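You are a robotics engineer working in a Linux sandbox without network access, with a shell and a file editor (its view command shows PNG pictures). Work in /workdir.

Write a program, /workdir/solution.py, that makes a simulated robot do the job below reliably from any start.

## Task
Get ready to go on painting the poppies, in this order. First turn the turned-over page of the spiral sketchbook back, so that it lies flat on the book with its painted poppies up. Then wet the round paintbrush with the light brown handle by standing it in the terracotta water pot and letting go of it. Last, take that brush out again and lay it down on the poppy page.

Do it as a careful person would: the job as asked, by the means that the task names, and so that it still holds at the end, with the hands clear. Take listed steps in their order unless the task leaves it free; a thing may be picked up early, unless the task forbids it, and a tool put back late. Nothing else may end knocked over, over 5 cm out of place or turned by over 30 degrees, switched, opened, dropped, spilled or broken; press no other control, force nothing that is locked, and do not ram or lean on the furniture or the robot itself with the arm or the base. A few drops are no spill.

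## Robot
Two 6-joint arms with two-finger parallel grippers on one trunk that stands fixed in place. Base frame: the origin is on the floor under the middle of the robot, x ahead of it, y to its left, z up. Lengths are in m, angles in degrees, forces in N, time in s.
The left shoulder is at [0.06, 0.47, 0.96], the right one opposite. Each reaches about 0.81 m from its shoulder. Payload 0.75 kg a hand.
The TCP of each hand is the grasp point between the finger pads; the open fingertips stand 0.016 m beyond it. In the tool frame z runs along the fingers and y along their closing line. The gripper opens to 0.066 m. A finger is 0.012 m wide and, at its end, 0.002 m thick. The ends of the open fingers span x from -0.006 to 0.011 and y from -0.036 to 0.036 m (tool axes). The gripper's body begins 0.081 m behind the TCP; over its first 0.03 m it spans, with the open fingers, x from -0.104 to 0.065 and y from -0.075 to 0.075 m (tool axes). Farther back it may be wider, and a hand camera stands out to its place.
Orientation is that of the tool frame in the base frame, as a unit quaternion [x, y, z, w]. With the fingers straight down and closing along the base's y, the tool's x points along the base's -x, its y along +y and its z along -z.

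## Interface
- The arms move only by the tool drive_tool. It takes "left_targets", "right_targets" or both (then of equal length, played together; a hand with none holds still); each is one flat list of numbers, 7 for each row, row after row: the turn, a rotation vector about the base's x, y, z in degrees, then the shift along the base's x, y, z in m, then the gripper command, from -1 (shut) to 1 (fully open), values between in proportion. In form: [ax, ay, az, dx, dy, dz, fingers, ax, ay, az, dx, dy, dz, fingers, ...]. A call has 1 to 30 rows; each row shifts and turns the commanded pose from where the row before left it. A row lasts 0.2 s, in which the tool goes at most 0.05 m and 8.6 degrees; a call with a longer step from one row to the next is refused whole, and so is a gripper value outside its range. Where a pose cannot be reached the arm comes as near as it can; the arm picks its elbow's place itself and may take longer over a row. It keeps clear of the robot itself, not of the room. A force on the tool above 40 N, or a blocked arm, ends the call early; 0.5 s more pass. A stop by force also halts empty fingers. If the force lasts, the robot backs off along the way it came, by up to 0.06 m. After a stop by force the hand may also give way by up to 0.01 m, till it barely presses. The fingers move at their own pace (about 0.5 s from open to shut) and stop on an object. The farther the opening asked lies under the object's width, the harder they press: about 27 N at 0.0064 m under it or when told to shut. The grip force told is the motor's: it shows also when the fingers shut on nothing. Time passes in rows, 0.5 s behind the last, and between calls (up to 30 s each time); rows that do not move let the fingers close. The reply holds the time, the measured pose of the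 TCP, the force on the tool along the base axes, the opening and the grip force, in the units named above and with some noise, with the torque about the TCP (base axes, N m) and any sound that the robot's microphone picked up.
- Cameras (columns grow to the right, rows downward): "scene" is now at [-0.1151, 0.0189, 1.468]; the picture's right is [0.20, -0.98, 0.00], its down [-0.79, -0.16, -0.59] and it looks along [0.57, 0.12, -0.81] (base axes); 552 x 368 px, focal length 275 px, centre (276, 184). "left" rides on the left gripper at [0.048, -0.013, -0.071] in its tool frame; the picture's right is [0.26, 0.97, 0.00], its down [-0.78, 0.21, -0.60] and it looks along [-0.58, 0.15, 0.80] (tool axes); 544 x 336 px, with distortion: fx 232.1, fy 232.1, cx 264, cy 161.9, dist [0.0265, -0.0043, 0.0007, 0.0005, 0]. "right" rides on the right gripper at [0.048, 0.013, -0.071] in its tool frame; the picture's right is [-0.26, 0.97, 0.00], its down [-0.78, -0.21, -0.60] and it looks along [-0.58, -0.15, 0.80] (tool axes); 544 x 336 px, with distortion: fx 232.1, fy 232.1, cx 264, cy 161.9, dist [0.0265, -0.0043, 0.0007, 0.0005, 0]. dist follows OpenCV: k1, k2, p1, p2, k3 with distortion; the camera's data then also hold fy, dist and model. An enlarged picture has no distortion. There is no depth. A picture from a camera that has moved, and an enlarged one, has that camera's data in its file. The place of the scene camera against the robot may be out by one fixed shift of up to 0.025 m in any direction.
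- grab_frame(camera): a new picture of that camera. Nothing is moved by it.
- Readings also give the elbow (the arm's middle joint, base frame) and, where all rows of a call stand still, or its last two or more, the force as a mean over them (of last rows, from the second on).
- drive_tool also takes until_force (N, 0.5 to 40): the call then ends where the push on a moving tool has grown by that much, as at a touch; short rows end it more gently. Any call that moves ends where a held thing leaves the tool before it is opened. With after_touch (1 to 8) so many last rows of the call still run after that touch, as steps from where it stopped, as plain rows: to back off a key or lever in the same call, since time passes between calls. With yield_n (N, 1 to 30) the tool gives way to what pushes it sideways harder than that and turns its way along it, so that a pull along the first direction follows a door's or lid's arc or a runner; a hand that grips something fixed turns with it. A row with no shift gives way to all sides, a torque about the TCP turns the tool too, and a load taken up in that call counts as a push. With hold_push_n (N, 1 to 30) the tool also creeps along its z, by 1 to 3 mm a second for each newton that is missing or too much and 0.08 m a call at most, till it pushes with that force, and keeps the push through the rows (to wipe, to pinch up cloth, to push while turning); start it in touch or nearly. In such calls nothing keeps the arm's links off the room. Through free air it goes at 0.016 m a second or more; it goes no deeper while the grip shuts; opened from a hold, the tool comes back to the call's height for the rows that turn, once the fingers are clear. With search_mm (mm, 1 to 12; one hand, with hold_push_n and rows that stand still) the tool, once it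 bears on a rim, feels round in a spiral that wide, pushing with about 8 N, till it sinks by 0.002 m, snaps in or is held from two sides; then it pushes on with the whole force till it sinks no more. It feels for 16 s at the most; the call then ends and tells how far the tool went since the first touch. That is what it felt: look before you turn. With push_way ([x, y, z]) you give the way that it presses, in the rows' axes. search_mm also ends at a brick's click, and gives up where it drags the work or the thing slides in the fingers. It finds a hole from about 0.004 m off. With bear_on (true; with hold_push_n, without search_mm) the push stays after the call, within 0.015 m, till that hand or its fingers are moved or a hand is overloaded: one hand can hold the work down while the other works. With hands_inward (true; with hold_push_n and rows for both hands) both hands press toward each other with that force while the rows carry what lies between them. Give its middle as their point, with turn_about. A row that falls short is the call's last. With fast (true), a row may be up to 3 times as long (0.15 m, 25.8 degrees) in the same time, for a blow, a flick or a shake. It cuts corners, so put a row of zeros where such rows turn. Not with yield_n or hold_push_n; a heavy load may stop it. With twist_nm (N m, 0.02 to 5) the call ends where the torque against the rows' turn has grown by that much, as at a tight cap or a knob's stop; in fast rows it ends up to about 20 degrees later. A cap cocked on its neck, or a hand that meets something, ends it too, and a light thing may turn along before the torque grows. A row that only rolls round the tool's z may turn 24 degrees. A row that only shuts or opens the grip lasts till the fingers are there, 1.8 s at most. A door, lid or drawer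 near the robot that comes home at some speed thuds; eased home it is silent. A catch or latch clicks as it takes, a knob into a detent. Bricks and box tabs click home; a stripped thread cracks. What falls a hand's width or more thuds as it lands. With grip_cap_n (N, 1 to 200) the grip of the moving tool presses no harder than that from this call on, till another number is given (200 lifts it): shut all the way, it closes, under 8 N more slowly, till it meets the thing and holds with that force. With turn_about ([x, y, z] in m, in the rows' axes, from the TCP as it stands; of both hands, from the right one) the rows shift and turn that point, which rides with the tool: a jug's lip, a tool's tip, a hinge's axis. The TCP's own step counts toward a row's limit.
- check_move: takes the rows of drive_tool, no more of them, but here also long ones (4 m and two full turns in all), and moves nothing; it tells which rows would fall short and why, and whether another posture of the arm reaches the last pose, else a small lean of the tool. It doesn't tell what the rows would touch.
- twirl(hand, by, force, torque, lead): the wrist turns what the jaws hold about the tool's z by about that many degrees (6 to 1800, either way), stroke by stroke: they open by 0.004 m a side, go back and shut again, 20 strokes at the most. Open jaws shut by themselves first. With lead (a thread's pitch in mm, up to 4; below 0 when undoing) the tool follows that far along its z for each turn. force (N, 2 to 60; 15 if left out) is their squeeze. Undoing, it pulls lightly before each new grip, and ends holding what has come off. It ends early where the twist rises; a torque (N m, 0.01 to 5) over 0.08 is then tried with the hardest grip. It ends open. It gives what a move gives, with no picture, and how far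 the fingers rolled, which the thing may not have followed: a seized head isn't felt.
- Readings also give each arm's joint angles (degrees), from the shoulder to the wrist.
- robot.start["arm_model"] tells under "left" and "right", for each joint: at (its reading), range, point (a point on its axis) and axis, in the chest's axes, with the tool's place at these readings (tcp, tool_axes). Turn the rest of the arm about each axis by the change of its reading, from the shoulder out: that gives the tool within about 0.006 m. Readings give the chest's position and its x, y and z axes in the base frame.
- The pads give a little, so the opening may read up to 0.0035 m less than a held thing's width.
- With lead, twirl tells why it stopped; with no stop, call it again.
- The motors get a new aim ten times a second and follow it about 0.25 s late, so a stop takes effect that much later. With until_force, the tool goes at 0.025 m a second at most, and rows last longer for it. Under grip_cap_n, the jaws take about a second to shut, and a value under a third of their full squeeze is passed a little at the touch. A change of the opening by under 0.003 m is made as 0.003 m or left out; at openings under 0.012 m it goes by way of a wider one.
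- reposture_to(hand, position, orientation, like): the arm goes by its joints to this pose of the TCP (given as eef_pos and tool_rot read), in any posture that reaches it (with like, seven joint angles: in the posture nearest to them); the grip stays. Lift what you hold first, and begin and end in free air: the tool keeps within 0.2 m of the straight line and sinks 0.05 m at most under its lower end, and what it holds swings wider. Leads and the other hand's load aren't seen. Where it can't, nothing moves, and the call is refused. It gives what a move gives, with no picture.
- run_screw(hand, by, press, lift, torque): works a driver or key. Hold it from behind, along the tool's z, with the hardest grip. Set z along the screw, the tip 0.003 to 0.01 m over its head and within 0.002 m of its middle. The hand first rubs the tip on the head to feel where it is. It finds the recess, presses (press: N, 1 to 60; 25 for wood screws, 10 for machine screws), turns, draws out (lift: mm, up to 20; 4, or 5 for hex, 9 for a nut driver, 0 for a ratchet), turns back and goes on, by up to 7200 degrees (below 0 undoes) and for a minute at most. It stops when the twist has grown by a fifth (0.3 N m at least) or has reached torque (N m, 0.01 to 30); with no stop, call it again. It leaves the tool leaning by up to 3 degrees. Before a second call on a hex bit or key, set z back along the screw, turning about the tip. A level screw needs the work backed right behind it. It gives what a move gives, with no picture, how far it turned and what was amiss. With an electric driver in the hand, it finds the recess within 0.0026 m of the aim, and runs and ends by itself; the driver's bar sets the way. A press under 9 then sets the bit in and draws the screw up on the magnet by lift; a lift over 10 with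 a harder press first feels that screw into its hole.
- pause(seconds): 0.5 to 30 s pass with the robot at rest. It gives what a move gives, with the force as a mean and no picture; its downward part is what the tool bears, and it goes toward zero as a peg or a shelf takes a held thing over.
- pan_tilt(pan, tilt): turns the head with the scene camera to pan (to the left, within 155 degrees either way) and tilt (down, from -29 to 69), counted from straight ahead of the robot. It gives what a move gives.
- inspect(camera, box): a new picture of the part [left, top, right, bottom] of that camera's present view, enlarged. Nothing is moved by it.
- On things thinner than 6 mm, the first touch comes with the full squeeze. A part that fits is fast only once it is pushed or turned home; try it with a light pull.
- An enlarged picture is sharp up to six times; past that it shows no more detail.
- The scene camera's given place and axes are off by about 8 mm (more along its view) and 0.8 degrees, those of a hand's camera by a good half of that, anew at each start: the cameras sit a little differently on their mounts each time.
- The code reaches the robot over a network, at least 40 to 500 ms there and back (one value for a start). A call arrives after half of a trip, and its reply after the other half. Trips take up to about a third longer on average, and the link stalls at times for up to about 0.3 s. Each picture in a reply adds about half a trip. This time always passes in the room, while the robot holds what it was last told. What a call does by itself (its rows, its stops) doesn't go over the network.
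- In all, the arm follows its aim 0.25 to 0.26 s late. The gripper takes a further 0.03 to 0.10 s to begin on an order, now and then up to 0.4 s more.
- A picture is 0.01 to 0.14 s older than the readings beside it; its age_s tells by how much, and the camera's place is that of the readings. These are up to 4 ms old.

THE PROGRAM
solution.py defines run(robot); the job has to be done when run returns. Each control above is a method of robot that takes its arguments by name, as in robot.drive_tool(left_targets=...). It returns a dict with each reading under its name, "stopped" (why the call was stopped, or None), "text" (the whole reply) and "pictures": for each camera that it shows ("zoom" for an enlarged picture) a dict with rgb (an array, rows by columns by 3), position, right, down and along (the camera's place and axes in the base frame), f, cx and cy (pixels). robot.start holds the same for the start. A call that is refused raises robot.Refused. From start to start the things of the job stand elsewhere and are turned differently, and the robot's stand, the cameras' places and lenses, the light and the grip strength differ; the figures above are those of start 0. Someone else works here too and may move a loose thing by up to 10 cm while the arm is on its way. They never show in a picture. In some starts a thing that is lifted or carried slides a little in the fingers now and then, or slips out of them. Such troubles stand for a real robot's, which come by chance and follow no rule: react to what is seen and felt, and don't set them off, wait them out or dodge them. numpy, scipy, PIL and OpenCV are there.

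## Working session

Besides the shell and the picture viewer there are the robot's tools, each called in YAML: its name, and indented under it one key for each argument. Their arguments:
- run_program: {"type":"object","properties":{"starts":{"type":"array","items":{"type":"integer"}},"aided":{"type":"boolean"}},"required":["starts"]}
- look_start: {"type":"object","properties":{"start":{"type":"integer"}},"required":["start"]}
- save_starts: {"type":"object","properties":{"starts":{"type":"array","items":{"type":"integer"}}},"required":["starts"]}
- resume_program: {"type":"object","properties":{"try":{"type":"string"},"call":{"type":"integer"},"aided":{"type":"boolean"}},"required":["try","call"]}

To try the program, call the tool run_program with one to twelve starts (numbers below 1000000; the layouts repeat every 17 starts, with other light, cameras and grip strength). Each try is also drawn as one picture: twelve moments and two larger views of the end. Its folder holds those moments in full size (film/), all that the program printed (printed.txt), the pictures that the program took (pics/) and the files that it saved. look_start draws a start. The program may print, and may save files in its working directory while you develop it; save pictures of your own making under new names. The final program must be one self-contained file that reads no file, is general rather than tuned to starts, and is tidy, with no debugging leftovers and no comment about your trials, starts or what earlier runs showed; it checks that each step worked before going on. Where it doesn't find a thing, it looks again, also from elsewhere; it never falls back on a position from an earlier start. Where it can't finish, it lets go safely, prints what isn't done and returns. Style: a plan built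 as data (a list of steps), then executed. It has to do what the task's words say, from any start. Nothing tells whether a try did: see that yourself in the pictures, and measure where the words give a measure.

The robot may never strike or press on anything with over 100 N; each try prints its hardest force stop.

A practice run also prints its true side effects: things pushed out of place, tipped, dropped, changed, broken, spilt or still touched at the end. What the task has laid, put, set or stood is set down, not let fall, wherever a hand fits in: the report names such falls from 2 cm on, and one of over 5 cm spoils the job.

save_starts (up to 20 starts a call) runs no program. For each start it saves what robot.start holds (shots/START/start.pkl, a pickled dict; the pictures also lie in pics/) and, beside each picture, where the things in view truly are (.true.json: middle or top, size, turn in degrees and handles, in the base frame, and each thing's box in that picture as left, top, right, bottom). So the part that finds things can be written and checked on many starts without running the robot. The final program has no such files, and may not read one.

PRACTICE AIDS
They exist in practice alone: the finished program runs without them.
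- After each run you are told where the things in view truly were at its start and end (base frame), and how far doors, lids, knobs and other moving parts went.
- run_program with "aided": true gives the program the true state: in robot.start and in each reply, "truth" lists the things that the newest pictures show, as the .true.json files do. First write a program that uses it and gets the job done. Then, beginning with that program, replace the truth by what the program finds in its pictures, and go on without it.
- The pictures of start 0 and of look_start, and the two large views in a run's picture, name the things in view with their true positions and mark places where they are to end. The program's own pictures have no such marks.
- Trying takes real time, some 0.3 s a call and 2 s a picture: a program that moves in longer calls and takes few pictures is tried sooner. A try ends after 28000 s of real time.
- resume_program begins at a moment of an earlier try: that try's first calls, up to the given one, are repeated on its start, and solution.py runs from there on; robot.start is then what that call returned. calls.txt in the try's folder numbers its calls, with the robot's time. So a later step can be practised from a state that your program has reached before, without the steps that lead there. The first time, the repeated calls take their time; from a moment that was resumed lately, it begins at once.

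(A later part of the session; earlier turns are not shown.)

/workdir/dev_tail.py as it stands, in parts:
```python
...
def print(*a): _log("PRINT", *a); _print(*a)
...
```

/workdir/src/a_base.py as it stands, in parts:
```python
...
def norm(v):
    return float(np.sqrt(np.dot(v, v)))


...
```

```bash
cd /workdir && cat src/d_plan.py
```

```text
# ---------------------------------------------------------------- choosing poses

FINGERTIP = np.array([0.0045, 0.0, 0.016])  # the middle between the fingers' ends, in the tool frame
NARROW, WIDE = 0.022, 0.03  # the openings for taking a lying brush, and for all else that is done with it
HANDLE = 0.135  # from the brush's tip to where it is held for the pot
RAISED = 115.0  # the page's turn at which the right hand takes it over from the left
PLATE_FRONT, PLATE_TOP = 0.18, 0.84  # of the plate on which the robot's arms stand


def box_points(xs, ys, zs, step=0.02):
    return list(product(*(np.linspace(low, high, 1 + int(np.ceil((high - low) / step))) for low, high in (xs, ys, zs))))


# The hand behind its fingers, in the tool frame: rail, camera, motor, camera bracket, wrist.
PALM = np.array(box_points((-0.02, 0.02), (-0.077, 0.077), (-0.095, -0.069))
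                + box_points((0.04, 0.065), (0.0, 0.026), (-0.09, -0.067))
                + box_points((-0.04, 0.03), (-0.027, 0.027), (-0.14, -0.095), 0.03)
                + box_points((-0.113, -0.06), (-0.023, 0.023), (-0.13, -0.085), 0.027)
                + box_points((-0.035, 0.035), (-0.035, 0.035), (-0.22, -0.16), 0.035))


@cache
def finger_points(width):
    """The corners of the tapering fingers' cross-sections, in the tool frame."""
    return np.array([[x, side * (width / 2 + y), FINGERTIP[2] - back]
                     for back in np.arange(0, 0.062, 0.01) for side in (-1, 1)
                     for x in (-0.001 - 0.43 * back, 0.01 + 0.34 * back) for y in (0, 0.002 + 0.43 * back)])


def carried(poses, points):
    """Points of the tool frame in the base frame, for each of the poses."""
    return np.array([pos for pos, _ in poses])[:, None] + points @ np.array([rot.T for _, rot in poses])


def apart(a, b):
    """How far two poses are from each other, a turn counted by what it does 0.1 m from the TCP."""
    return norm(a[0] - b[0]) + 0.07 * np.linalg.norm(a[1] - b[1])


def lowest(pose, points):
    return pose[0][2] + (points @ pose[1][2]).min()


def pose_with(point, place, rot):
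    """The pose of that orientation that brings a point of the tool frame to a place."""
    return place - rot @ point, rot


def axes_from(z, y):
    """The axes with that z, and a y as near to the given one as it can be."""
    y = unit(y - (y @ z) * z)
    return np.column_stack([cross(y, z), y, z])


def holding(hold, brush, swing):
    """The pose that has the held brush in that place, the hand swung round it from above by swing."""
    rot = spin(brush.way * swing) @ axes_from(brush.way, -UP) @ axes_from(hold.way, UP).T
    return pose_with(hold.tip, brush.tip, rot)


def hold_at(distance, tilt, side, depth):
    """A brush between the fingers, that far from their ends, as seen from the tool frame.

    It is held at a distance from its tip, with the fingers tilted toward the bristles, and
    those on the camera's side (1) or the other (-1).
    """
    way = -np.array([side * cos(tilt), 0, sin(tilt)])
    return Brush(FINGERTIP - depth * UP - distance * way, way)


Option = namedtuple("Option", "merit poses")


class Room:
    """The table with the book and the pot on it, and the other things as far as they show."""

    def __init__(self, overhead, book, pot):
        self.overhead, self.table, self.book, self.pot = overhead, overhead.height, book, pot
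        others = (overhead.things & ~book.covers(overhead.points, 0.015)).astype(np.uint8)
        outline, ways = pot_outline(overhead, pot.foot)
        cv2.fillConvexPoly(others, overhead.project(pot.foot + outline + 0.012 * ways).astype(np.int32), 0)
        self.others = cv2.dilate(others, disk(0.003)).astype(np.float32)

    def surface(self, point):
        return self.table + (Book.TOP if self.book.covers(point) else 0.0)

    def gap(self, points):
        plate = np.maximum(points[..., 0] - PLATE_FRONT, points[..., 2] - PLATE_TOP)
        return min(gaps.min() for gaps in (points[..., 2] - self.table, plate,
                                           self.pot.distance(points), self.book.distance(points)))

    def hidden(self, points):
        """The share of the points that the scene camera cannot see against the bare table."""
        return lookup(self.overhead.things.astype(np.float32), self.overhead.project(points)).mean()

    def hits(self, points):
        """How many points may be inside other things: all the way down from them hides the table."""
        points = points[points[..., 2] < self.table + 0.18]
        if not len(points):
            return 0
        plumb = points - np.multiply.outer([0, 1 / 3, 2 / 3, 1], (points[:, 2:] - self.table) * UP)
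        return int((lookup(self.others, self.overhead.project(plumb)).min(0) > 0.5).sum())

    def usable(self, arm, options, width, caution=0.6):
        """The options that the arm can carry out without touching the pot or the book, the best first.

        Other things in the way count against an option, and starting where the arm is counts for it.
        """
        rated, here = [], arm.pose
        for merit, poses in options:
            ease = arm.ease(poses)
            if ease < 0:
                continue
            palm, fingers = carried(poses, PALM), carried(poses, finger_points(width))
            gap = min(self.gap(palm), self.pot.distance(fingers).min())
            if gap < 0.004 or (self.book.covers(fingers, 0.002) & (fingers[..., 2] < self.table + Book.TOP / 2)).any():
                continue
            merit += ease + 2 * min(gap / 0.018, 1) + 3 * max(1 - apart(here, poses[0]) / 0.05, 0)
            rated.append(Option(merit - caution * np.sqrt(self.hits(np.concatenate([palm, fingers], 1))), poses))
        return sorted(rated, key=lambda option: -option.merit)


def page_lifts(book):
    """Ways to put the shut fingers under the page's free edge and to raise it."""
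    for along, slew in product((0, 0.03, 0.06, -0.03), (0, -15, 15)):
        rot = tool(book.yaw + slew, 60)
        under, *arc = (pose_with(FINGERTIP, book.point(0.18, along, angle) + below * book.outward(angle + 90), rot)
                       for angle, below in zip(np.linspace(book.angle, RAISED, 6), (0.04, 0.025, 0.015, 0.01, 0.005, 0.005)))
        yield Option(-abs(slew) / 30 - 10 * abs(along), [shifted(under, -0.07 * rot[:, 2]), under, *arc])


def page_sweeps(book):
    """Ways to take the raised page's near edge between the open fingers and bring it down to the book."""
    fingers = finger_points(FULL_OPENING)
    for slew, tilt, reach in product((-35, -25, -15, -5, 10), (30, 38), (0.14, 0.12, 0.1)):
        poses = []
        for share in np.linspace(0, 1, 13):
            angle = book.angle * (1 - share)
            way = cos(tilt) * heading(bearing(book.along) + slew * share) - sin(tilt) * UP
            rot = axes_from(way, -book.outward(angle + 20 * share + 90))
            overlap = 0.021 + FULL_OPENING / 2 * abs(rot[:, 1] @ book.along)
            place = book.point(0.178 + (reach - 0.178) * share, overlap - Book.LENGTH / 2, angle)
            pose = pose_with(FINGERTIP, place, rot)
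            poses.append(shifted(pose, max(book.point(0, 0)[2] + 0.007 - lowest(pose, fingers), 0) * UP))
        merit = 20 * reach - abs(slew + 12) / 25 - (tilt - 30) / 10
        yield Option(merit, [shifted(poses[0], -0.07 * poses[0][1][:, 2]), *poses, shifted(poses[-1], -0.037 * book.along)])


def from_above(pose, surface):
    """A pose over the place, and the pose in which the fingertips meet the surface there."""
    down = shifted(pose, (surface - lowest(pose, finger_points(0.012))) * UP)
    return [shifted(down, 0.085 * UP), down]


def lying_grasps(brush):
    """Any way to take a lying brush; upright and near its middle is best."""
    for distance, tilt, swing, side in product(np.arange(0.03, 0.15, 0.022), range(-45, 46, 9),
                                               (0, -6, 6, -12, 12), (1, -1)):
        merit = -abs(tilt) / 45 - (swing / 10) ** 2 - 8 * abs(distance - 0.075)
        pose = holding(hold_at(distance, tilt, side, 0.005), brush, swing)
        yield Option(merit, from_above(pose, brush.tip[2] - Brush.RADIUS))


def handle_grasps(brush, tilts=(20, 14, 26), swings=(0, -5, 5)):
    """The ways to take a lying brush that let it be stood in the pot."""
    for tilt, swing in product(tilts, swings):
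        pose = holding(hold_at(HANDLE, tilt, 1, 0.005), brush, swing)
        yield Option(-abs(tilt - 20) / 20 - (swing / 7) ** 2, from_above(pose, brush.tip[2] - Brush.RADIUS))


def free_spots(room, around):
    """Brushes that would lie on the bare table with room around them; near a place and in view is best."""
    for dx, dy in product(np.arange(-0.3, 0.11, 0.025), np.arange(-0.25, 0.16, 0.025)):
        middle = np.array([around[0] + dx, around[1] + dy, room.table + Brush.RADIUS])
        for angle in range(0, 360, 15):
            spot = Brush.lying(middle, angle)
            zone = spot.at(np.linspace(-0.015, Brush.LENGTH + 0.015, 12))[:, None] + np.outer(
                [-0.025, 0, 0.025], heading(angle + 90))
            if room.pot.distance(zone).min() > 0.005 and not room.book.covers(zone, 0.005).any() and not room.hits(zone):
                yield -3 * norm(middle - around) - 2 * room.hidden(spot.points), spot


def ready_spots(arm, room, around):
    """The best of the free spots in which the brush could be taken by its handle."""
    spots = [(merit + option.merit, spot) for merit, spot in free_spots(room, around)
             for option in room.usable(arm, handle_grasps(spot, (20,), (0,)), NARROW)]
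    return sorted(spots, key=lambda entry: -entry[0])[:150]


def grasps_toward(arm, room, brush, spots):
    """Ways to take the lying brush with which it can be laid in one of the spots."""
    grasps, best = room.usable(arm, lying_grasps(brush), NARROW)[:60], -np.inf
    for (merit, spot), grasp in product(spots, grasps):
        if merit + grasp.merit + 3 > best:
            turn = spin(UP * (bearing(spot.way) - bearing(brush.way)))
            poses = [(spot.tip + turn @ (pos - brush.tip), turn @ rot) for pos, rot in grasp.poses]
            for option in room.usable(arm, [Option(merit + grasp.merit, poses)], WIDE):
                best = max(best, option.merit)
                yield Option(option.merit, grasp.poses)


def dips(pot, hold, eye):
    """Ways to bring the held brush down into the pot and to lean it against the rim."""
    off_centre, above_floor, off_rim = 0.028, 0.004, 0.006
    depth = Pot.HEIGHT - Pot.FLOOR - above_floor
    lean = np.degrees(np.arctan2(off_centre + Pot.MOUTH - off_rim, depth))
    for angle, swing in product(range(0, 360, 15), (0, -20, 20, -40, 40)):
        tip = pot.foot + (Pot.FLOOR + above_floor) * UP - off_centre * heading(angle)
        low = [holding(hold, Brush(tip, sin(tilt) * heading(angle) + cos(tilt) * UP), swing) for tilt in (12, lean)]
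        merit = abs(sin(angle - bearing(pot.foot - eye))) - abs(swing) / 40
        yield Option(merit, [shifted(low[0], (depth + 0.03) * low[0][1] @ hold.way), *low])


def standing_grasps(brush, pot):
    """Ways to take the brush that leans in the pot, lift it off the floor and draw it out through the middle."""
    lean, out = np.degrees(np.arccos(brush.way[2])), pot.foot + (Pot.HEIGHT + 0.03) * UP
    for distance, tilt, swing, side, righting in product((HANDLE, HANDLE + 0.01), (20, 10, 30, 0, -15),
                                                         range(-90, 91, 15), (1, -1), (0, 15)):
        hold = hold_at(distance, tilt, side, 0.0075)
        pose = holding(hold, brush, swing)
        drawn = Brush(out, sin(lean - righting) * heading(bearing(brush.way)) + cos(lean - righting) * UP)
        merit = -abs(tilt - 20) / 20 - abs(swing) / 45 - 40 * (distance - HANDLE) - 0.5 * (side < 0) - righting / 50
        yield Option(merit, [shifted(pose, -0.05 * pose[1][:, 2]), pose,
                             shifted(pose, 0.035 * unit(brush.way + UP)), holding(hold, drawn, swing)])


def page_spots(book):
    """Brushes that would lie well within the page; the farther from its edges the better."""
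    for out, along, angle in product((0.11, 0.13), (0, -0.025, -0.05), range(0, 360, 15)):
        spot = Brush.lying(book.point(out, along) + Brush.RADIUS * UP, angle)
        merit = sum(book.covers(spot.points, -margin).all() for margin in (0.035, 0.045, 0.055, 0.065)) / 2
        if book.covers(spot.points, -0.025).all():
            yield merit, spot


def layings(hold, spots):
    """Ways to lay the held brush down in one of the spots, as low as the fingers allow."""
    for (merit, spot), swing in product(spots, (0, -10, 10, -20, 20)):
        pose = holding(hold, spot, swing)
        rise = max(spot.tip[2] - Brush.RADIUS - lowest(pose, finger_points(0.012)), 0)
        yield Option(merit - abs(swing) / 20, [shifted(pose, (rise + 0.07) * UP), shifted(pose, rise * UP)])
```

```bash
cd /workdir && cat src/c_find.py
```

```text
# ---------------------------------------------------------------- finding things

def climb(score, start, spread, rounds=9, count=400):
    """The parameters near start that score best, and their score; score rates many sets at once."""
    random = np.random.default_rng(0)
    best, spread = np.array(start, float), np.array(spread, float)
    for _ in range(rounds):
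        tries = np.vstack([best, best + spread * random.standard_normal((count, len(best)))])
        scores = score(tries)
        best, spread = tries[scores.argmax()], 0.68 * spread
    return best, float(scores.max())


def best_strokes(overhead, image, rate, height, count):
    """The places and headings of the best-rated straight things in an image like the overhead view.

    rate gets the image turned so that the heading runs to the right, and gives a rating of each
    pixel for that heading, and maybe one for the opposite heading.
    """
    size, found = int(np.hypot(*image.shape[:2])), []
    for angle in range(0, 180, 3):
        turn = cv2.getRotationMatrix2D((image.shape[1] / 2, image.shape[0] / 2), -90 - angle, 1)
        turn[:, 2] += size / 2 - np.array(image.shape[1::-1]) / 2
        for side, rating in enumerate(rate(cv2.warpAffine(image, turn, (size, size)))):
            _, best, _, pixel = cv2.minMaxLoc(rating)
            place = overhead.on_plane(cv2.invertAffineTransform(turn) @ [*pixel, 1], height)
            found.append((best, place, angle + 180 * side))
    chosen = []
    for _, place, angle in sorted(found, key=lambda entry: -entry[0]):
        if all(norm(place - other) > 0.02 or abs(wrap(angle - way)) > 15 for other, way in chosen):
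            chosen.append((place, angle))
    return chosen[:count]


def box_mean(image, length, width=CELL):
    return cv2.blur(image, (int(length / CELL) | 1, int(width / CELL) | 1))


def moved(image, right=0.0, down=0.0):
    """Each pixel takes the value of the one that far to its right and below it."""
    return np.roll(image, (-round(down / CELL), -round(right / CELL)), (0, 1))


class Book(namedtuple("Book", "hinge yaw angle")):
    """The middle of the spiral's axis, the heading from there across the book, and the page's turn."""

    LENGTH, WIDTH, PAGE, PITCH = 0.297, 0.2115, 0.217, 0.0127
    AXIS, TOP = 0.011, 0.0145  # above the table
    OFF_AXIS = 0.004  # of the page's plane

    @property
    def along(self):
        """The way along the spiral that leads away from the robot."""
        way = heading(self.yaw + 90)
        return way * np.sign(way[0])

    def outward(self, angle):
        """The way from the spiral to the page's free edge, with the page turned by angle."""
        return np.multiply.outer(cos(angle), heading(self.yaw)) + np.multiply.outer(sin(angle), UP)

    def point(self, out, along, angle=0.0):
        """A point of the page when it is turned by angle."""
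        return (self.hinge + np.multiply.outer(out, self.outward(angle)) + np.multiply.outer(along, self.along)
                + self.OFF_AXIS * self.outward(angle + 90))

    def covers(self, points, margin=0.0):
        out, along = (points - self.hinge) @ heading(self.yaw), (points - self.hinge) @ self.along
        return (np.abs(along) < self.LENGTH / 2 + margin) & (out > -0.012 - margin) & (out < self.PAGE + margin)

    def distance(self, points):
        """How far the points are from the book and from its page."""
        def from_sheet(angle, below):
            axes = np.column_stack([self.outward(angle), self.along, self.outward(angle + 90)])
            local = (points - self.point(0, 0, angle)) @ axes
            nearest = np.clip(local, [-0.012, -self.LENGTH / 2, -below], [self.PAGE, self.LENGTH / 2, 0])
            return np.linalg.norm(local - nearest, axis=-1)
        return np.minimum(from_sheet(0.0, self.TOP), from_sheet(self.angle, 0.0))


def outline_score(view, hinge, yaw, angle, width):
    """How clearly a sheet's three free edges show; hinge, yaw and angle hold many cases."""
    outs, alongs, half = np.linspace(0.025, width - 0.008, 14), np.linspace(-0.14, 0.14, 14), Book.LENGTH / 2
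    ones, zeros = np.ones(14), np.zeros(14)
    edge = np.column_stack([np.r_[outs, outs, width * ones], np.r_[half * ones, -half * ones, alongs]])
    normal = np.column_stack([np.r_[zeros, zeros, ones], np.r_[ones, -ones, zeros]])
    outward = cos(angle)[:, None] * heading(yaw) + sin(angle)[:, None] * UP
    face = -sin(angle)[:, None] * heading(yaw) + cos(angle)[:, None] * UP
    axes, origin = np.stack([outward, heading(yaw + 90)], 1), (hinge + Book.OFF_AXIS * face)[:, None]
    total = 0
    for step in (0.0015, 0.004):
        inside, outside = (view.sample(origin + (edge + side * step * normal) @ axes) for side in (-1, 1))
        step_up = np.linalg.norm((inside - outside) * [1, 1, 2], axis=-1)
        total += (step_up / (step_up + 0.08) * ramp(inside[..., 0], -0.7, -0.35)).mean(1) / 2
    return total


def spiral_score(view, book):
    """How clearly the spiral's rings show: the light differs more over half their pitch than over a whole one."""
    out, along = np.meshgrid(np.linspace(-0.006, 0.012, 7), np.arange(-0.14, 0.128, 0.002))
    a, b, c = (view.sample(book.point(out, along + share * Book.PITCH))[..., 0] for share in (0, 0.5, 1))
    return float(np.mean((np.abs(a - b) + np.abs(b - c)) / 2 - np.abs(a - c)))


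def poppy_share(view, book):
    """The share of the book's top that shows red."""
    out, along = np.meshgrid(np.linspace(0.02, 0.2, 60), np.linspace(-0.135, 0.135, 80))
    tone = view.sample(book.point(out, along))
    return float(np.mean((tone[..., 1] > 0.35) & (tone[..., 2] < -0.15)))


def find_book(overhead, unseen=None):
    """The sketchbook by its spiral and its edges; None if it does not show.

    Where the page is hidden or seen edge-on, it is taken to be turned by the angle unseen, if one is given.
    """
    def rate(wire):
        stripe = box_mean(wire, 0.28, 0.018)
        return [stripe - np.maximum(moved(stripe, down=0.026), moved(stripe, down=-0.026))]

    def hinges(tries):
        return np.column_stack([tries[:, :2], np.full(len(tries), overhead.height + Book.AXIS)])

    def book_of(values):
        return Book(hinges(np.array([values]))[0], wrap(values[2]), values[3])

    def shut(tries):
        return outline_score(overhead, hinges(tries), tries[:, 2], 0 * tries[:, 2], Book.WIDTH)

    def turned(tries):
        return shut(tries) + outline_score(overhead, hinges(tries), tries[:, 2], tries[:, 3], Book.PAGE)

    light = np.ascontiguousarray(overhead.tone[..., 0])
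    paper = cv2.morphologyEx(light, cv2.MORPH_CLOSE, disk(0.012))
    wire = np.clip(paper - light, 0, 0.6) * (paper > -0.4)
    fits = []
    for (place, angle), side in product(best_strokes(overhead, wire, rate, overhead.height + Book.TOP, 3), (90, -90)):
        tries = np.array([[*(place + along * heading(angle) + out * heading(angle + side))[:2], angle + side + slew]
                          for along in np.arange(-0.06, 0.061, 0.004) for out in np.arange(-0.012, 0.013, 0.003)
                          for slew in (-3, -1.5, 0, 1.5, 3)])
        best, score = climb(shut, tries[shut(tries).argmax()], [0.002, 0.002, 0.7], rounds=6, count=200)
        fits.append((score * (spiral_score(overhead, book_of([*best, 0.0])) > 0.1), [*best, 0.0]))
    score, best = max(fits)
    DEV["book"] = [round(f[0], 2) for f in fits]  # DEV
    if score < 0.55:
        return None
    if unseen == 0 or poppy_share(overhead, book_of(best)) > 0.01:
        return book_of(best)
    tries = np.array([[*best[:3], angle] for angle in np.arange(92, 172, 0.5)])
    with_page, both = climb(turned, tries[turned(tries).argmax()], [0.001, 0.001, 0.3, 1.0], rounds=5)
    DEV["book"] += [round(both, 2)]  # DEV
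    return book_of(with_page if unseen is None or both - score > 0.45 else [*best[:3], unseen])


class Pot(namedtuple("Pot", "foot")):
    """The middle of the water pot's foot."""

    PROFILE = np.array([[0.0, 0.035], [0.008, 0.043], [0.02, 0.049], [0.035, 0.051], [0.05, 0.0505],
                        [0.065, 0.048], [0.08, 0.045], [0.089, 0.047]])  # heights and radii
    HEIGHT, MOUTH, FLOOR = 0.089, 0.041, 0.009

    def distance(self, points):
        local = points - self.foot
        radius = np.interp(local[..., 2], [0.05, self.HEIGHT], [0.051, 0.047])
        return np.hypot(np.maximum(np.hypot(local[..., 0], local[..., 1]) - radius, 0),
                        np.maximum(local[..., 2] - self.HEIGHT, 0))


def terracotta(tone):
    return ramp(tone[..., 1], 0.2, 0.6) * ramp(tone[..., 2], 0.06, 0.01)


def pot_outline(view, foot):
    """Points of the pot's outline in a view, from its foot, and the ways out of the outline there."""
    heights = np.linspace(0, Pot.PROFILE[-1, 0], 23)
    rings = (heights[:, None, None] * UP
             + np.interp(heights, *Pot.PROFILE.T)[:, None, None] * heading(np.arange(0, 360, 4))).reshape(-1, 3)
    sight = foot + Pot.HEIGHT / 2 * UP - view.pos
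    first = view.across(foot, view.rot[:, 0] + 0.1 * view.rot[:, 1])
    turns = np.arange(0, 360, 7.5)[:, None]
    ways = cos(turns) * first + sin(turns) * unit(cross(sight, first))
    rays = foot + rings - view.pos
    return rings[(ways @ (rays / (rays @ sight)[:, None]).T).argmax(1)], ways


def fit_pot(views, foot, spread):
    """The pot near foot by its outline, and the share of that outline that shows."""
    def score(tries):
        feet, total = np.column_stack([tries, np.full(len(tries), foot[2])])[:, None], 0
        for view, (points, ways) in zip(views, outlines):
            for step in (0.002, 0.005):
                inside, outside = (terracotta(view.sample(feet + points + side * step * ways)) for side in (-1, 1))
                total += (inside - outside).mean(1) / 2 / len(views)
        return total

    outlines = [pot_outline(view, foot) for view in views]
    best, share = climb(score, foot[:2], [spread, spread], count=200)
    return Pot(np.r_[best, foot[2]]), share


def find_pot(overhead):
    """The terracotta pot anywhere on the table; None if it does not show."""
    blobs = blur(terracotta(blur(overhead.tone, 1)).astype(np.float32), 0.025 / CELL)
    fits = []
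    for _ in range(3):
        pixel = cv2.minMaxLoc(blobs)[3]
        cv2.circle(blobs, pixel, int(0.08 / CELL), 0, -1)
        middle = overhead.on_plane(pixel, overhead.height + Pot.HEIGHT / 2)
        fits.append(fit_pot([overhead], middle - Pot.HEIGHT / 2 * UP, 0.015))
    pot, share = max(fits, key=lambda fit: fit[1])
    DEV["pot"] = [round(f[1], 2) for f in fits]  # DEV
    return pot if share > 0.5 else None


# A part of the brush: from where to where it runs, its radius, and the range of its tones in light and shade.
Band = namedtuple("Band", "start end radius low high")


class Brush(namedtuple("Brush", "tip way")):
    """The tip of the bristles, and the way from there along the handle."""

    LENGTH, RADIUS = 0.164, 0.0035
    BANDS = [Band(0.005, 0.016, 0.0026, (-2.0, 0.0, -0.2), (-0.8, 0.8, 0.1)),  # bristles, dry or wet
             Band(0.020, 0.041, 0.0029, (-1.6, 0.5, 0.09), (-0.45, 1.1, 0.22)),  # ferrule
             Band(0.045, 0.108, 0.0033, (-1.2, 0.48, -0.02), (-0.35, 1.1, 0.09)),  # handle
             Band(0.113, 0.146, 0.0024, (-0.5, 0.0, -0.01), (0.1, 0.13, 0.02)),  # its white band
             Band(0.151, 0.162, 0.0017, (-1.0, 0.38, -0.02), (-0.35, 0.9, 0.07))]  # its end

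    def at(self, distance):
        return self.tip + np.multiply.outer(distance, self.way)

    @property
    def middle(self):
        return self.at(self.LENGTH / 2)

    @property
    def points(self):
        return self.at(np.linspace(0, self.LENGTH, 12))

    def in_tool(self, pose):
        return Brush((self.tip - pose[0]) @ pose[1], self.way @ pose[1])

    def in_base(self, pose):
        return Brush(pose[0] + pose[1] @ self.tip, pose[1] @ self.way)

    @classmethod
    def lying(cls, middle, angle):
        return cls(middle - cls.LENGTH / 2 * heading(angle), heading(angle))


def contrast(a, b):
    difference = (a - b) * np.float32([0.6, 1.0, 2.0])
    return np.sqrt((difference * difference).sum(-1))


def likeness(tone, band):
    return ramp(contrast(tone, np.clip(tone, np.float32(band.low), np.float32(band.high))), 0.2, 0)


def brush_score(view, tips, ways, hidden=0.0):
    """How well the view bears out each of many brushes, but for a hidden length from the tip."""
    def scores(distances, band):
        line = tips[:, None] + distances[:, None] * ways[:, None]
        left, inner_left, inner_right, right = (view.sample(line + offset * across) for offset in (
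            -band.radius - 0.0018, -0.35 * band.radius, 0.35 * band.radius, band.radius + 0.0018))
        inner = (inner_left + inner_right) / 2
        like, edges = likeness(inner, band), np.minimum(contrast(left, inner_left), contrast(right, inner_right))
        return like * edges / (edges + 0.15) - 0.3 * (1 - like) * ramp(inner[..., 0], -1.6, -1.2)

    sights = tips + Brush.LENGTH / 2 * ways - view.pos
    across, total = view.across(tips[:, None], ways[:, None]), 0
    for band in Brush.BANDS:
        start = max(band.start, hidden)
        if start < band.end:
            distances = np.linspace(start, band.end, 2 + int((band.end - start) / 0.005))
            total += scores(distances, band).mean(1) * np.clip(band.end - start, 0.025, 0.045) / Brush.LENGTH
    for beyond, band in ((-0.003, Brush.BANDS[0]), (Brush.LENGTH + 0.003, Brush.BANDS[-1])):
        total -= 0.08 * np.maximum(scores(np.array([beyond]), band)[:, 0], 0)
    aslant = np.linalg.norm(np.cross(sights, ways), axis=1) / np.linalg.norm(sights, axis=1)
    return total * ramp(aslant, 0.1, 0.5)


def fit_lying(views, brush, spread):
    """A brush that lies level, near the given one and at its height, and its score."""
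    def brushes(tries):
        ways = heading(tries[:, 2])
        return np.column_stack([tries[:, :2], np.full(len(tries), middle[2])]) - Brush.LENGTH / 2 * ways, ways

    middle = brush.middle
    best, score = climb(lambda tries: sum(brush_score(view, *brushes(tries)) for view in views),
                        [*middle[:2], bearing(brush.way)], [spread, spread, 600 * spread], count=600)
    return Brush(*(part[0] for part in brushes(best[None]))), score


def find_lying(overhead, height):
    """The likeliest brushes lying at about that height, each with its score, the best first."""
    def rate(turned):
        ratings = [0, 0]
        for band, layer in zip(bands, cv2.split(turned)):
            stripe = layer - np.maximum(moved(layer, down=0.006), moved(layer, down=-0.006))
            gain = box_mean(stripe + 0.2 * layer, band.end - band.start) * np.clip(band.end - band.start, 0.025, 0.045)
            for side in (0, 1):
                ratings[side] += moved(gain, right=(1 - 2 * side) * (band.start + band.end - Brush.LENGTH) / 2)
        return ratings

    bands = Brush.BANDS[:4]
    layers = cv2.merge([np.float32(likeness(overhead.tone, band)) for band in bands])
    fits = [fit_lying([overhead], Brush.lying(place, angle), 0.002)
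            for place, angle in best_strokes(overhead, layers, rate, height, 5)]
    return sorted(fits, key=lambda fit: -fit[1])


def fit_standing(views, pot):
    """The brush with its tip on the pot's floor and its handle against the rim, and its score."""
    def brushes(tries):
        tips = pot.foot + tries[:, :3] + Pot.FLOOR * UP
        rims = pot.foot + Pot.HEIGHT * UP + heading(tries[:, 3]) * (Pot.MOUTH - 0.002 + tries[:, 4:])
        return tips, (rims - tips) / np.linalg.norm(rims - tips, axis=1, keepdims=True)

    def score(tries):
        doubt = (tries[:, 2] ** 2 + tries[:, 4] ** 2) * 400 + 4 * np.maximum(np.hypot(*tries[:, :2].T) - 0.04, 0)
        return sum(brush_score(view, *brushes(tries), hidden=0.07) for view in views) - doubt

    floor = np.arange(-0.04, 0.041, 0.005)
    tries = np.array([[x, y, 0, angle, 0] for x, y in product(floor, floor) if np.hypot(x, y) < 0.041
                      for angle in range(0, 360, 3)])
    best, score = max((climb(score, start, [0.003, 0.003, 0.002, 2, 0.002]) for start in tries[np.argsort(-score(tries))[:4]]),
                      key=lambda fit: fit[1])
    return Brush(*(part[0] for part in brushes(best[None]))), score


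def fit_held(views, pose, hold):
    """The brush in the tool frame, which may have slid or turned between the fingers, and its score."""
    def holds(tries):
        ways = cos(tries[:, :1]) * hold.way + sin(tries[:, :1]) * square
        return pinch + tries[:, 2:3] * square + tries[:, 3:] * [0, 1, 0] - (distance + tries[:, 1:2]) * ways, ways

    def score(tries):
        tips, ways = holds(tries)
        doubt = 0.0008 * np.abs(tries[:, 0]) + 1.2 * np.abs(tries[:, 1]) + 800 * (tries[:, 2:] ** 2).sum(1)
        return sum(brush_score(view, pose[0] + tips @ pose[1].T, ways @ pose[1].T) for view in views) - doubt

    distance, square = (FINGERTIP - 0.005 * UP - hold.tip) @ hold.way, cross([0, 1, 0], hold.way)
    pinch = hold.at(distance)
    tries = np.array([[turn, slide, 0, 0] for turn in np.arange(-80, 81, 1.0) for slide in np.arange(-0.04, 0.041, 0.004)])
    best, score = climb(score, tries[score(tries).argmax()], [1.0, 0.003, 0.002, 0.002])
    DEV["held"] = best  # DEV
    return Brush(*(part[0] for part in holds(best[None]))), score
```

```bash
cd /workdir && grep -n -B22 -A6 'STOPPED' runs/017_start103/log.txt | cut -c1-200; cat brief.py; cat dev_tail.py
```

```text
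68- 160.4 #97    down -4.5000 [-0.6 -1.   0.3] F [-24.   -8.3   9.6]
69- 161.4 #98    r follow miss [-0.5 -0.2 -0.4] w 5.8 F [26.5  9.6 -4.4]
70- 162.5 #99    r open_to 30 -> 29.8
71- 164.5 #100   r follow miss [1.6 0.2 1.9] w 29.8 F [-2.4 -1.2 -8.7]
72- 165.7 #101   r open_to 66 -> 65.6
73- 165.7 #102 find_pot [19] foot [ 456.2 -348.3  746.5] [0.98, 0.16, 0.14] 
74- 165.7 #104 fit_lying [20] mid [ 571.4 -271.8  750. ] az 134.5 el 0.0 score 0.987 
75- 165.7 #104 == take the brush by its handle
76- 167.2 #105   r open_to 66 -> 65.6
77- 173.6 #106   r settle miss [ 0.8 -0.6  0.5] turn 0.3 lead [ 0.1  1.1  0.6 -0.2 -0.2 -0.2] q [ 35.  39.  74. -22.  63. -90.]
78- 173.6 #107 find_pot [21] foot [ 456.3 -348.5  746.5] [0.97, 0.97, 0.14] 
79- 173.6 #109 fit_lying [22] mid [ 572.2 -271.4  750. ] az 135.2 el 0.0 score 0.733 
80- 175.3 #110   r open_to 22 -> 21.8
81- 177.0 #111   r follow miss [ 1.1 -0.1 -0.8] w 21.8 F [3.6 3.2 5.8]
82- 177.0 #111   r settle miss [ 1.1 -0.1 -0.8] turn 0.5 lead [-0.1  1.1  0.6 -0.2 -0.2  0.2] q [ 35.  46.  77. -24.  54. -86.]
83- 177.8 #112   down 8.0000 [-1.7 -0.1  7.7] F [1.2 1.6 5.3]
84- 178.6 #113   down 5.5000 [-2.4 -0.5  4.7] F [-4.2 -2.8  4.5]
85- 179.3 #114   down 3.0000 [-2.9 -0.8  2.1] F [-9.1 -5.4  5.4]
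86- 180.1 #115   down 0.5000 [-2.7 -0.8  1.6] F [-16.2  -9.7   9. ]
87- 180.8 #116   down -2.0000 [-2.  -0.6  1.6] F [-21.2 -14.   10.5]
88- 181.6 #117   down -4.5000 [-1.1 -0.1  1.5] F [-16.4  -8.3  13.2]
89- 182.4 #118     TEXT ['stops so far: 1, the hardest at 40 N', 'stopped in row 1 (right hand): the force on the tool passed its limit at 40 N (the readings are from after the stop); the commanded po
90: 182.4 #118     STOPPED stopped in row 1 (right hand): the force on the tool passed its limit at 40 N (the readings are from after the stop); the commanded pose is now the measured one
91- 182.4 #118 PRINT Could not take the brush by its handle: the right arm did not get through: stopped in row 1 (right hand): the force on the tool passed its limit at 40 N (the readings are from aft
92- 182.4 #118 == move the hands out of the view
93- 183.4 #119     TEXT ['stops so far: 1, the hardest at 40 N']
94- 183.4 #119   r open_to 22 -> 22.1
95- 184.9 #120     TEXT ['stops so far: 1, the hardest at 40 N']
96- 184.9 #120   r follow miss [ -3.9  -2.5 -12.3] w 22.1 F [ 0.5  0.  -8.1]
"""python3 brief.py NNN: one line a start, with the troubles and the lowest scores."""
import sys,glob,re
for d in sorted(glob.glob(f'/workdir/runs/{sys.argv[1]}_start*'),key=lambda d:int(d.split('start')[-1])):
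    try: L=open(d+'/log.txt').read().split('\n')
    except FileNotFoundError: print(d,'no log'); continue
    def sc(name): return [float(m.group(1)) for l in L if name+' [' in l for m in [re.search(r'score (-?[\d.]+)',l)] if m]
    s=int(d.split('start')[-1])
    print(s,'L%d'%(s%17),'misfit',[l.split()[3] for l in L if ' misfit ' in l],'find',[(float(re.search(r'score (\S+)',l).group(1)),float(re.search(r'rivals \[(-?[\d.]+)',l).group(1))) for l in L if 'find_lying' in l],'stand',[x for x in sc('fit_standing') if x>0.12],'held',sc('fit_held'),'w',[l.split()[-1] for l in L if 'r open_to 0' in l])
    for l in L:
        if ('PRINT' in l and 'Done' not in l) or 'STOPPED' in l or 'Traceback' in l or 'TEXT' in l: print('     ',l[:200])

# ---------------------------------------------------------------- development recorder
import pickle, traceback, time as _time
np.set_printoptions(precision=1, suppress=True, linewidth=220)
_LOG, _REC, _NOW = [], [], {"t": 0.0, "truth": None, "n": 0}
def _log(*a):
    _LOG.append("%6.1f #%-3d " % (_NOW["t"], _NOW["n"]) + " ".join("%.4f" % x if isinstance(x, float) else str(x) for x in a))
DEV["log"] = _log
def _pack(x):
    if isinstance(x, View):
        d = {k: v for k, v in x.__dict__.items() if k not in ("tone", "things", "points", "rgb")}
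        return ("View", type(x).__name__, d, cv2.imencode(".png", np.clip(x.rgb, 0, 255).astype(np.uint8))[1])
    if isinstance(x, (Brush, Book, Pot)): return ("nt", type(x).__name__, tuple(x))
    if isinstance(x, list): return [_pack(i) for i in x]
    if isinstance(x, tuple): return ("tuple", [_pack(i) for i in x])
    return x
def _say(r):
    if isinstance(r, Brush): return "mid %s az %.1f el %.1f" % (r.middle * 1000, bearing(r.way), np.degrees(np.arcsin(r.way[2])))
    if isinstance(r, Book): return "hinge %s yaw %.1f ang %.1f %s" % (r.hinge * 1000, r.yaw, r.angle, DEV.get("book"))
    if isinstance(r, Pot): return "foot %s %s" % (r.foot * 1000, DEV.get("pot"))
    if isinstance(r, list): return _say(r[0]) + " rivals " + str([round(x[1], 3) for x in r[1:3]])
    if isinstance(r, tuple): return "%s score %.3f" % (_say(r[0]), r[1])
    return "%s %s %s" % (r, DEV.get("book"), DEV.get("pot"))
_DEPTH = [0]
def _wrap(name):
    f = globals()[name]
    def g(*a):
        _DEPTH[0] += 1
        try: r = f(*a)
        finally: _DEPTH[0] -= 1
        if not _DEPTH[0]:
            _REC.append((name, _NOW["t"], _pack(list(a)), _pack(r), _NOW["truth"]))
            _log(name, "[%d]" % (len(_REC) - 1), _say(r), DEV["held"] * [1, 1000, 1000, 1000] if name == "fit_held" else "")
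        return r
    globals()[name] = g
for _n in ("find_book", "find_pot", "find_lying", "fit_lying", "fit_standing", "fit_held"): _wrap(_n)
class _Robot:
    def __init__(self, robot): self._r = robot; self.start = robot.start; self.Refused = robot.Refused; self._last = {}
    def __getattr__(self, name):
        f = getattr(self._r, name)
        def g(**k):
            r = f(**k); _NOW["n"] += 1
            _NOW["t"] = r.get("clock", _NOW["t"])
            if r.get("truth"):
                _NOW["truth"] = {t["name"]: t for t in r["truth"] if t["name"] in ("poppy page", "round paintbrush", "terracotta water pot", "sketchbook")}
                for n, t in _NOW["truth"].items():
                    s = "%s %s %s %s" % (t["centre"], t.get("yaw"), t.get("tilt"), t.get("now", ""))
                    if self._last.get(n) != s: self._last[n] = s; _log("    TRUTH", n, s)
            if "heard" in r.get("text", ""): _log("    HEARD", r["text"][r["text"].index("heard"):][:60].split("\n")[0])
            if name == "drive_tool":
                odd = [l for l in r.get("text", "").split("\n") if not l.startswith(("clock", "left_", "right_", "chest", "head", "truth", "heard", "left joints", "right joints"))]
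                if odd: _log("    TEXT", str(odd)[:400])
                self._last["odd"] = odd
            if r.get("stopped"): _log("    STOPPED", r["stopped"])
            return r
        return g
def _after(cls, name, say):
    f = getattr(cls, name)
    def g(self, *a, **k):
        r = f(self, *a, **k); _log(" ", self.side[0], name, say(self, *a)); return r
    setattr(cls, name, g)
_after(Arm, "open_to", lambda s, w: "%.0f -> %.1f" % (w * 1000, s.width * 1000))
_after(Arm, "settle", lambda s, p: "miss %s turn %.1f lead %s q %s" % ((p[0] - s.pose[0]) * 1000, norm(spin_between(p[1], s.pose[1])), s.lead, s.joints.round()))
_after(Arm, "follow", lambda s, p: "miss %s w %.1f F %s" % ((p[-1][0] - s.pose[0]) * 1000, s.width * 1000, s.force))
_LAG = []
_play0 = Arm._play
def _play1(self, aims, *a, **k):
    before = self.aim, self.reading, self.joints
    aims = list(aims)
    try: return _play0(self, aims, *a, **k)
    finally: _LAG.append((self.side, _NOW["t"], before, aims, self.reading, self.joints, self.force, self.width))
Arm._play = _play1
_cal0 = Eyes.calibrate
def _cal1(self, sightings, height):
    _REC.append(("calibrate", _NOW["t"], _pack([self.wide, [tuple(s) for s in sightings], height]), None, _NOW["truth"]))
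    return _cal0(self, sightings, height)
Eyes.calibrate = _cal1
_run, _print = run, print
def print(*a): _log("PRINT", *a); _print(*a)
def run(robot):
    try: _run(_Robot(robot))
    except BaseException: _log(traceback.format_exc()); raise
    finally:
        open("log.txt", "w").write("\n".join(_LOG) + "\n"); pickle.dump(_REC, open("rec.pkl", "wb"))
        pickle.dump(({k: v for k, v in robot.start.items() if k != "pictures"}, _LAG), open("lag.pkl", "wb"))
```

```bash
cd /workdir && cat > t28.py <<'EOF'
import sys,glob,pickle,numpy as np
np.set_printoptions(precision=1,suppress=True,linewidth=200)
for d in sorted(glob.glob(f'/workdir/runs/{sys.argv[1]}_start*')):
    st,L=pickle.load(open(d+'/lag.pkl','rb'))
    print(d)
    for i,(side,t,before,aims,reading,joints,force,width) in enumerate(L):
        if np.linalg.norm(force)>float(sys.argv[2]):
            print('  ',side,'%.1f'%t,'n',len(aims),'F',force,'|%.0f|'%np.linalg.norm(force),'w %.1f'%(width*1000),'pos',reading[0]*1000,'q',joints.round())
EOF
python3 t28.py 017 24; sed -n '110,125p' runs/017_start103/calls.txt | cut -c1-250
```

```text
/workdir/runs/017_start101
   right 129.9 n 19 F [-26.8  -9.4   0.1] |28| w 66.0 pos [ 640.7 -289.3  855.1] q [18. 55. 41. -4. 76. 19.]
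   right 132.3 n 0 F [-25.4  -8.5   0.8] |27| w 22.2 pos [ 641.  -288.7  855. ] q [18. 55. 41. -4. 76. 19.]
   right 135.1 n 1 F [-27.   -7.8   2.6] |28| w 22.2 pos [ 641.4 -292.4  780.9] q [18. 60. 45. -4. 67. 21.]
   right 137.1 n 1 F [-23.   -9.    0.9] |25| w 22.2 pos [ 645.8 -289.2  789. ] q [18. 60. 43. -4. 68. 20.]
   right 156.2 n 1 F [-25.8  -9.8   2.2] |28| w 4.0 pos [ 584.1 -255.7  782.2] q [  20.   58.   50.    7.   74. -101.]
   right 171.8 n 6 F [-21.  -13.8   0.8] |25| w 66.0 pos [ 572.5 -241.2  850.3] q [ 31.  50.  53. -21.  79. -84.]
   right 179.5 n 1 F [-20.2 -12.3   9. ] |25| w 21.7 pos [ 572.  -240.3  766.6] q [ 31.  58.  55. -22.  70. -80.]
   right 180.3 n 1 F [-21.8 -12.6   9.2] |27| w 22.9 pos [ 573.3 -239.3  766.4] q [ 31.  58.  55. -22.  70. -80.]
/workdir/runs/017_start102
/workdir/runs/017_start103
   right 131.4 n 0 F [-22.9 -11.   -1. ] |25| w 21.8 pos [ 568.5 -237.7  853.7] q [  25.   46.   57.   -0.   74. -155.]
   right 154.9 n 4 F [-23.6  -6.6   4. ] |25| w 5.8 pos [ 596.8 -288.2  773.2] q [18. 57. 53.  2. 70. 63.]
   right 155.8 n 1 F [-23.3  -6.8   0.1] |24| w 5.8 pos [ 602.3 -289.   780.3] q [18. 57. 51.  2. 71. 62.]
   right 158.9 n 1 F [-23.3  -6.8   4.6] |25| w 5.8 pos [ 600.4 -289.   766.3] q [18. 58. 53.  2. 69. 62.]
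   right 159.7 n 1 F [-22.8  -6.8   6.8] |25| w 5.8 pos [ 600.4 -289.   766.1] q [18. 58. 52.  2. 69. 62.]
   right 160.4 n 1 F [-24.   -8.3   9.6] |27| w 5.8 pos [ 600.6 -289.   766. ] q [18. 58. 52.  2. 69. 62.]
   right 161.4 n 1 F [26.5  9.6 -4.4] |29| w 5.8 pos [ 601.1 -288.8  766.4] q [18. 58. 53.  3. 69. 62.]
   right 162.5 n 0 F [27.1  8.6 -5.2] |29| w 29.8 pos [ 600.9 -289.1  766.5] q [18. 58. 53.  3. 69. 62.]
   right 180.8 n 1 F [-21.2 -14.   10.5] |27| w 22.7 pos [ 529.9 -219.9  766.2] q [ 35.  47.  76. -24.  53. -85.]
   right 220.8 n 1 F [-20.2 -13.9  11.9] |27| w 23.0 pos [ 531.9 -219.2  766.1] q [ 35.  48.  76. -24.  54. -84.]
   right 273.0 n 0 F [14.4 21.2 -6. ] |26| w 30.1 pos [459.9 -23.6 783.8] q [  54.   53.   62.  -21.   52. -115.]
/workdir/runs/017_start104
   right 130.8 n 20 F [-29.2  -6.7   0.2] |30| w 66.0 pos [ 692.1 -288.9  860. ] q [14. 58. 36.  7. 65. 16.]
   right 140.0 n 1 F [-32.7  -7.9   8.1] |35| w 22.1 pos [ 688.4 -291.7  770.1] q [14. 64. 42.  8. 54. 14.]
   right 153.1 n 1 F [-24.4 -11.4   1.4] |27| w 4.0 pos [ 515.8 -282.6  839.8] q [  26.   56.   45.  -10.  104. -150.]
   right 159.5 n 1 F [-22.2 -12.4   5.1] |26| w 4.0 pos [ 513.4 -284.8  769.4] q [  26.   60.   52.  -10.   92. -148.]
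   right 161.1 n 1 F [-22.  -11.7   7. ] |26| w 4.0 pos [ 515.8 -283.3  768.9] q [  27.   60.   51.  -11.   92. -148.]
   right 162.9 n 1 F [-23.  -12.6   3.4] |26| w 4.0 pos [ 517.3 -282.2  770. ] q [  27.   60.   50.  -11.   92. -147.]
/workdir/runs/017_start105
   right 162.5 n 34 F [-27.5  -3.3   2.3] |28| w 5.4 pos [ 639.4 -312.3  836.8] q [ 8. 52. 53. 23. 66. 44.]
   right 192.4 n 1 F [-21.4 -13.8   3.7] |26| w 21.9 pos [ 572.5 -217.2  775.9] q [ 33.  55.  58. -21.  65. -93.]
   right 261.3 n 1 F [16.1 17.5 -8.5] |25| w 3.2 pos [524.7 -73.9 782.2] q [  44.   51.   66.  -16.   43. -141.]
/workdir/runs/017_start106
   right 130.9 n 1 F [29.  10.6 -2.8] |31| w 66.0 pos [ 640.8 -251.2  841.6] q [22. 56. 42. -4. 70. 26.]
   right 159.2 n 1 F [-15.   -5.5  21. ] |26| w 4.2 pos [ 432.  -278.4  772.6] q [ 18.  31. 108.  32.  42. -92.]
   right 215.5 n 13 F [-24.4  -5.1  -5.1] |25| w 2.9 pos [ 617.  -292.3  984.4] q [ 12.  35.  57.  19.  70. -36.]
   right 229.3 n 1 F [-15.3 -19.1   3.6] |25| w 3.0 pos [472.2 -48.2 787.2] q [  50.   54.   56.  -15.   62. -119.]
   right 234.3 n 1 F [17.6 21.3 -4.9] |28| w 3.0 pos [472.3 -48.  776.9] q [  50.   55.   57.  -16.   60. -118.]
110 175.3 s drive_tool
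111 177.0 s drive_tool
112 177.8 s drive_tool
113 178.6 s drive_tool
114 179.3 s drive_tool
115 180.1 s drive_tool
116 180.8 s drive_tool
117 181.6 s drive_tool
118 182.4 s drive_tool
119 183.4 s drive_tool
120 184.9 s drive_tool
121 191.5 s drive_tool
122 192.7 s drive_tool
123 194.3 s drive_tool
124 195.0 s reposture_to
125 195.9 s reposture_to
```

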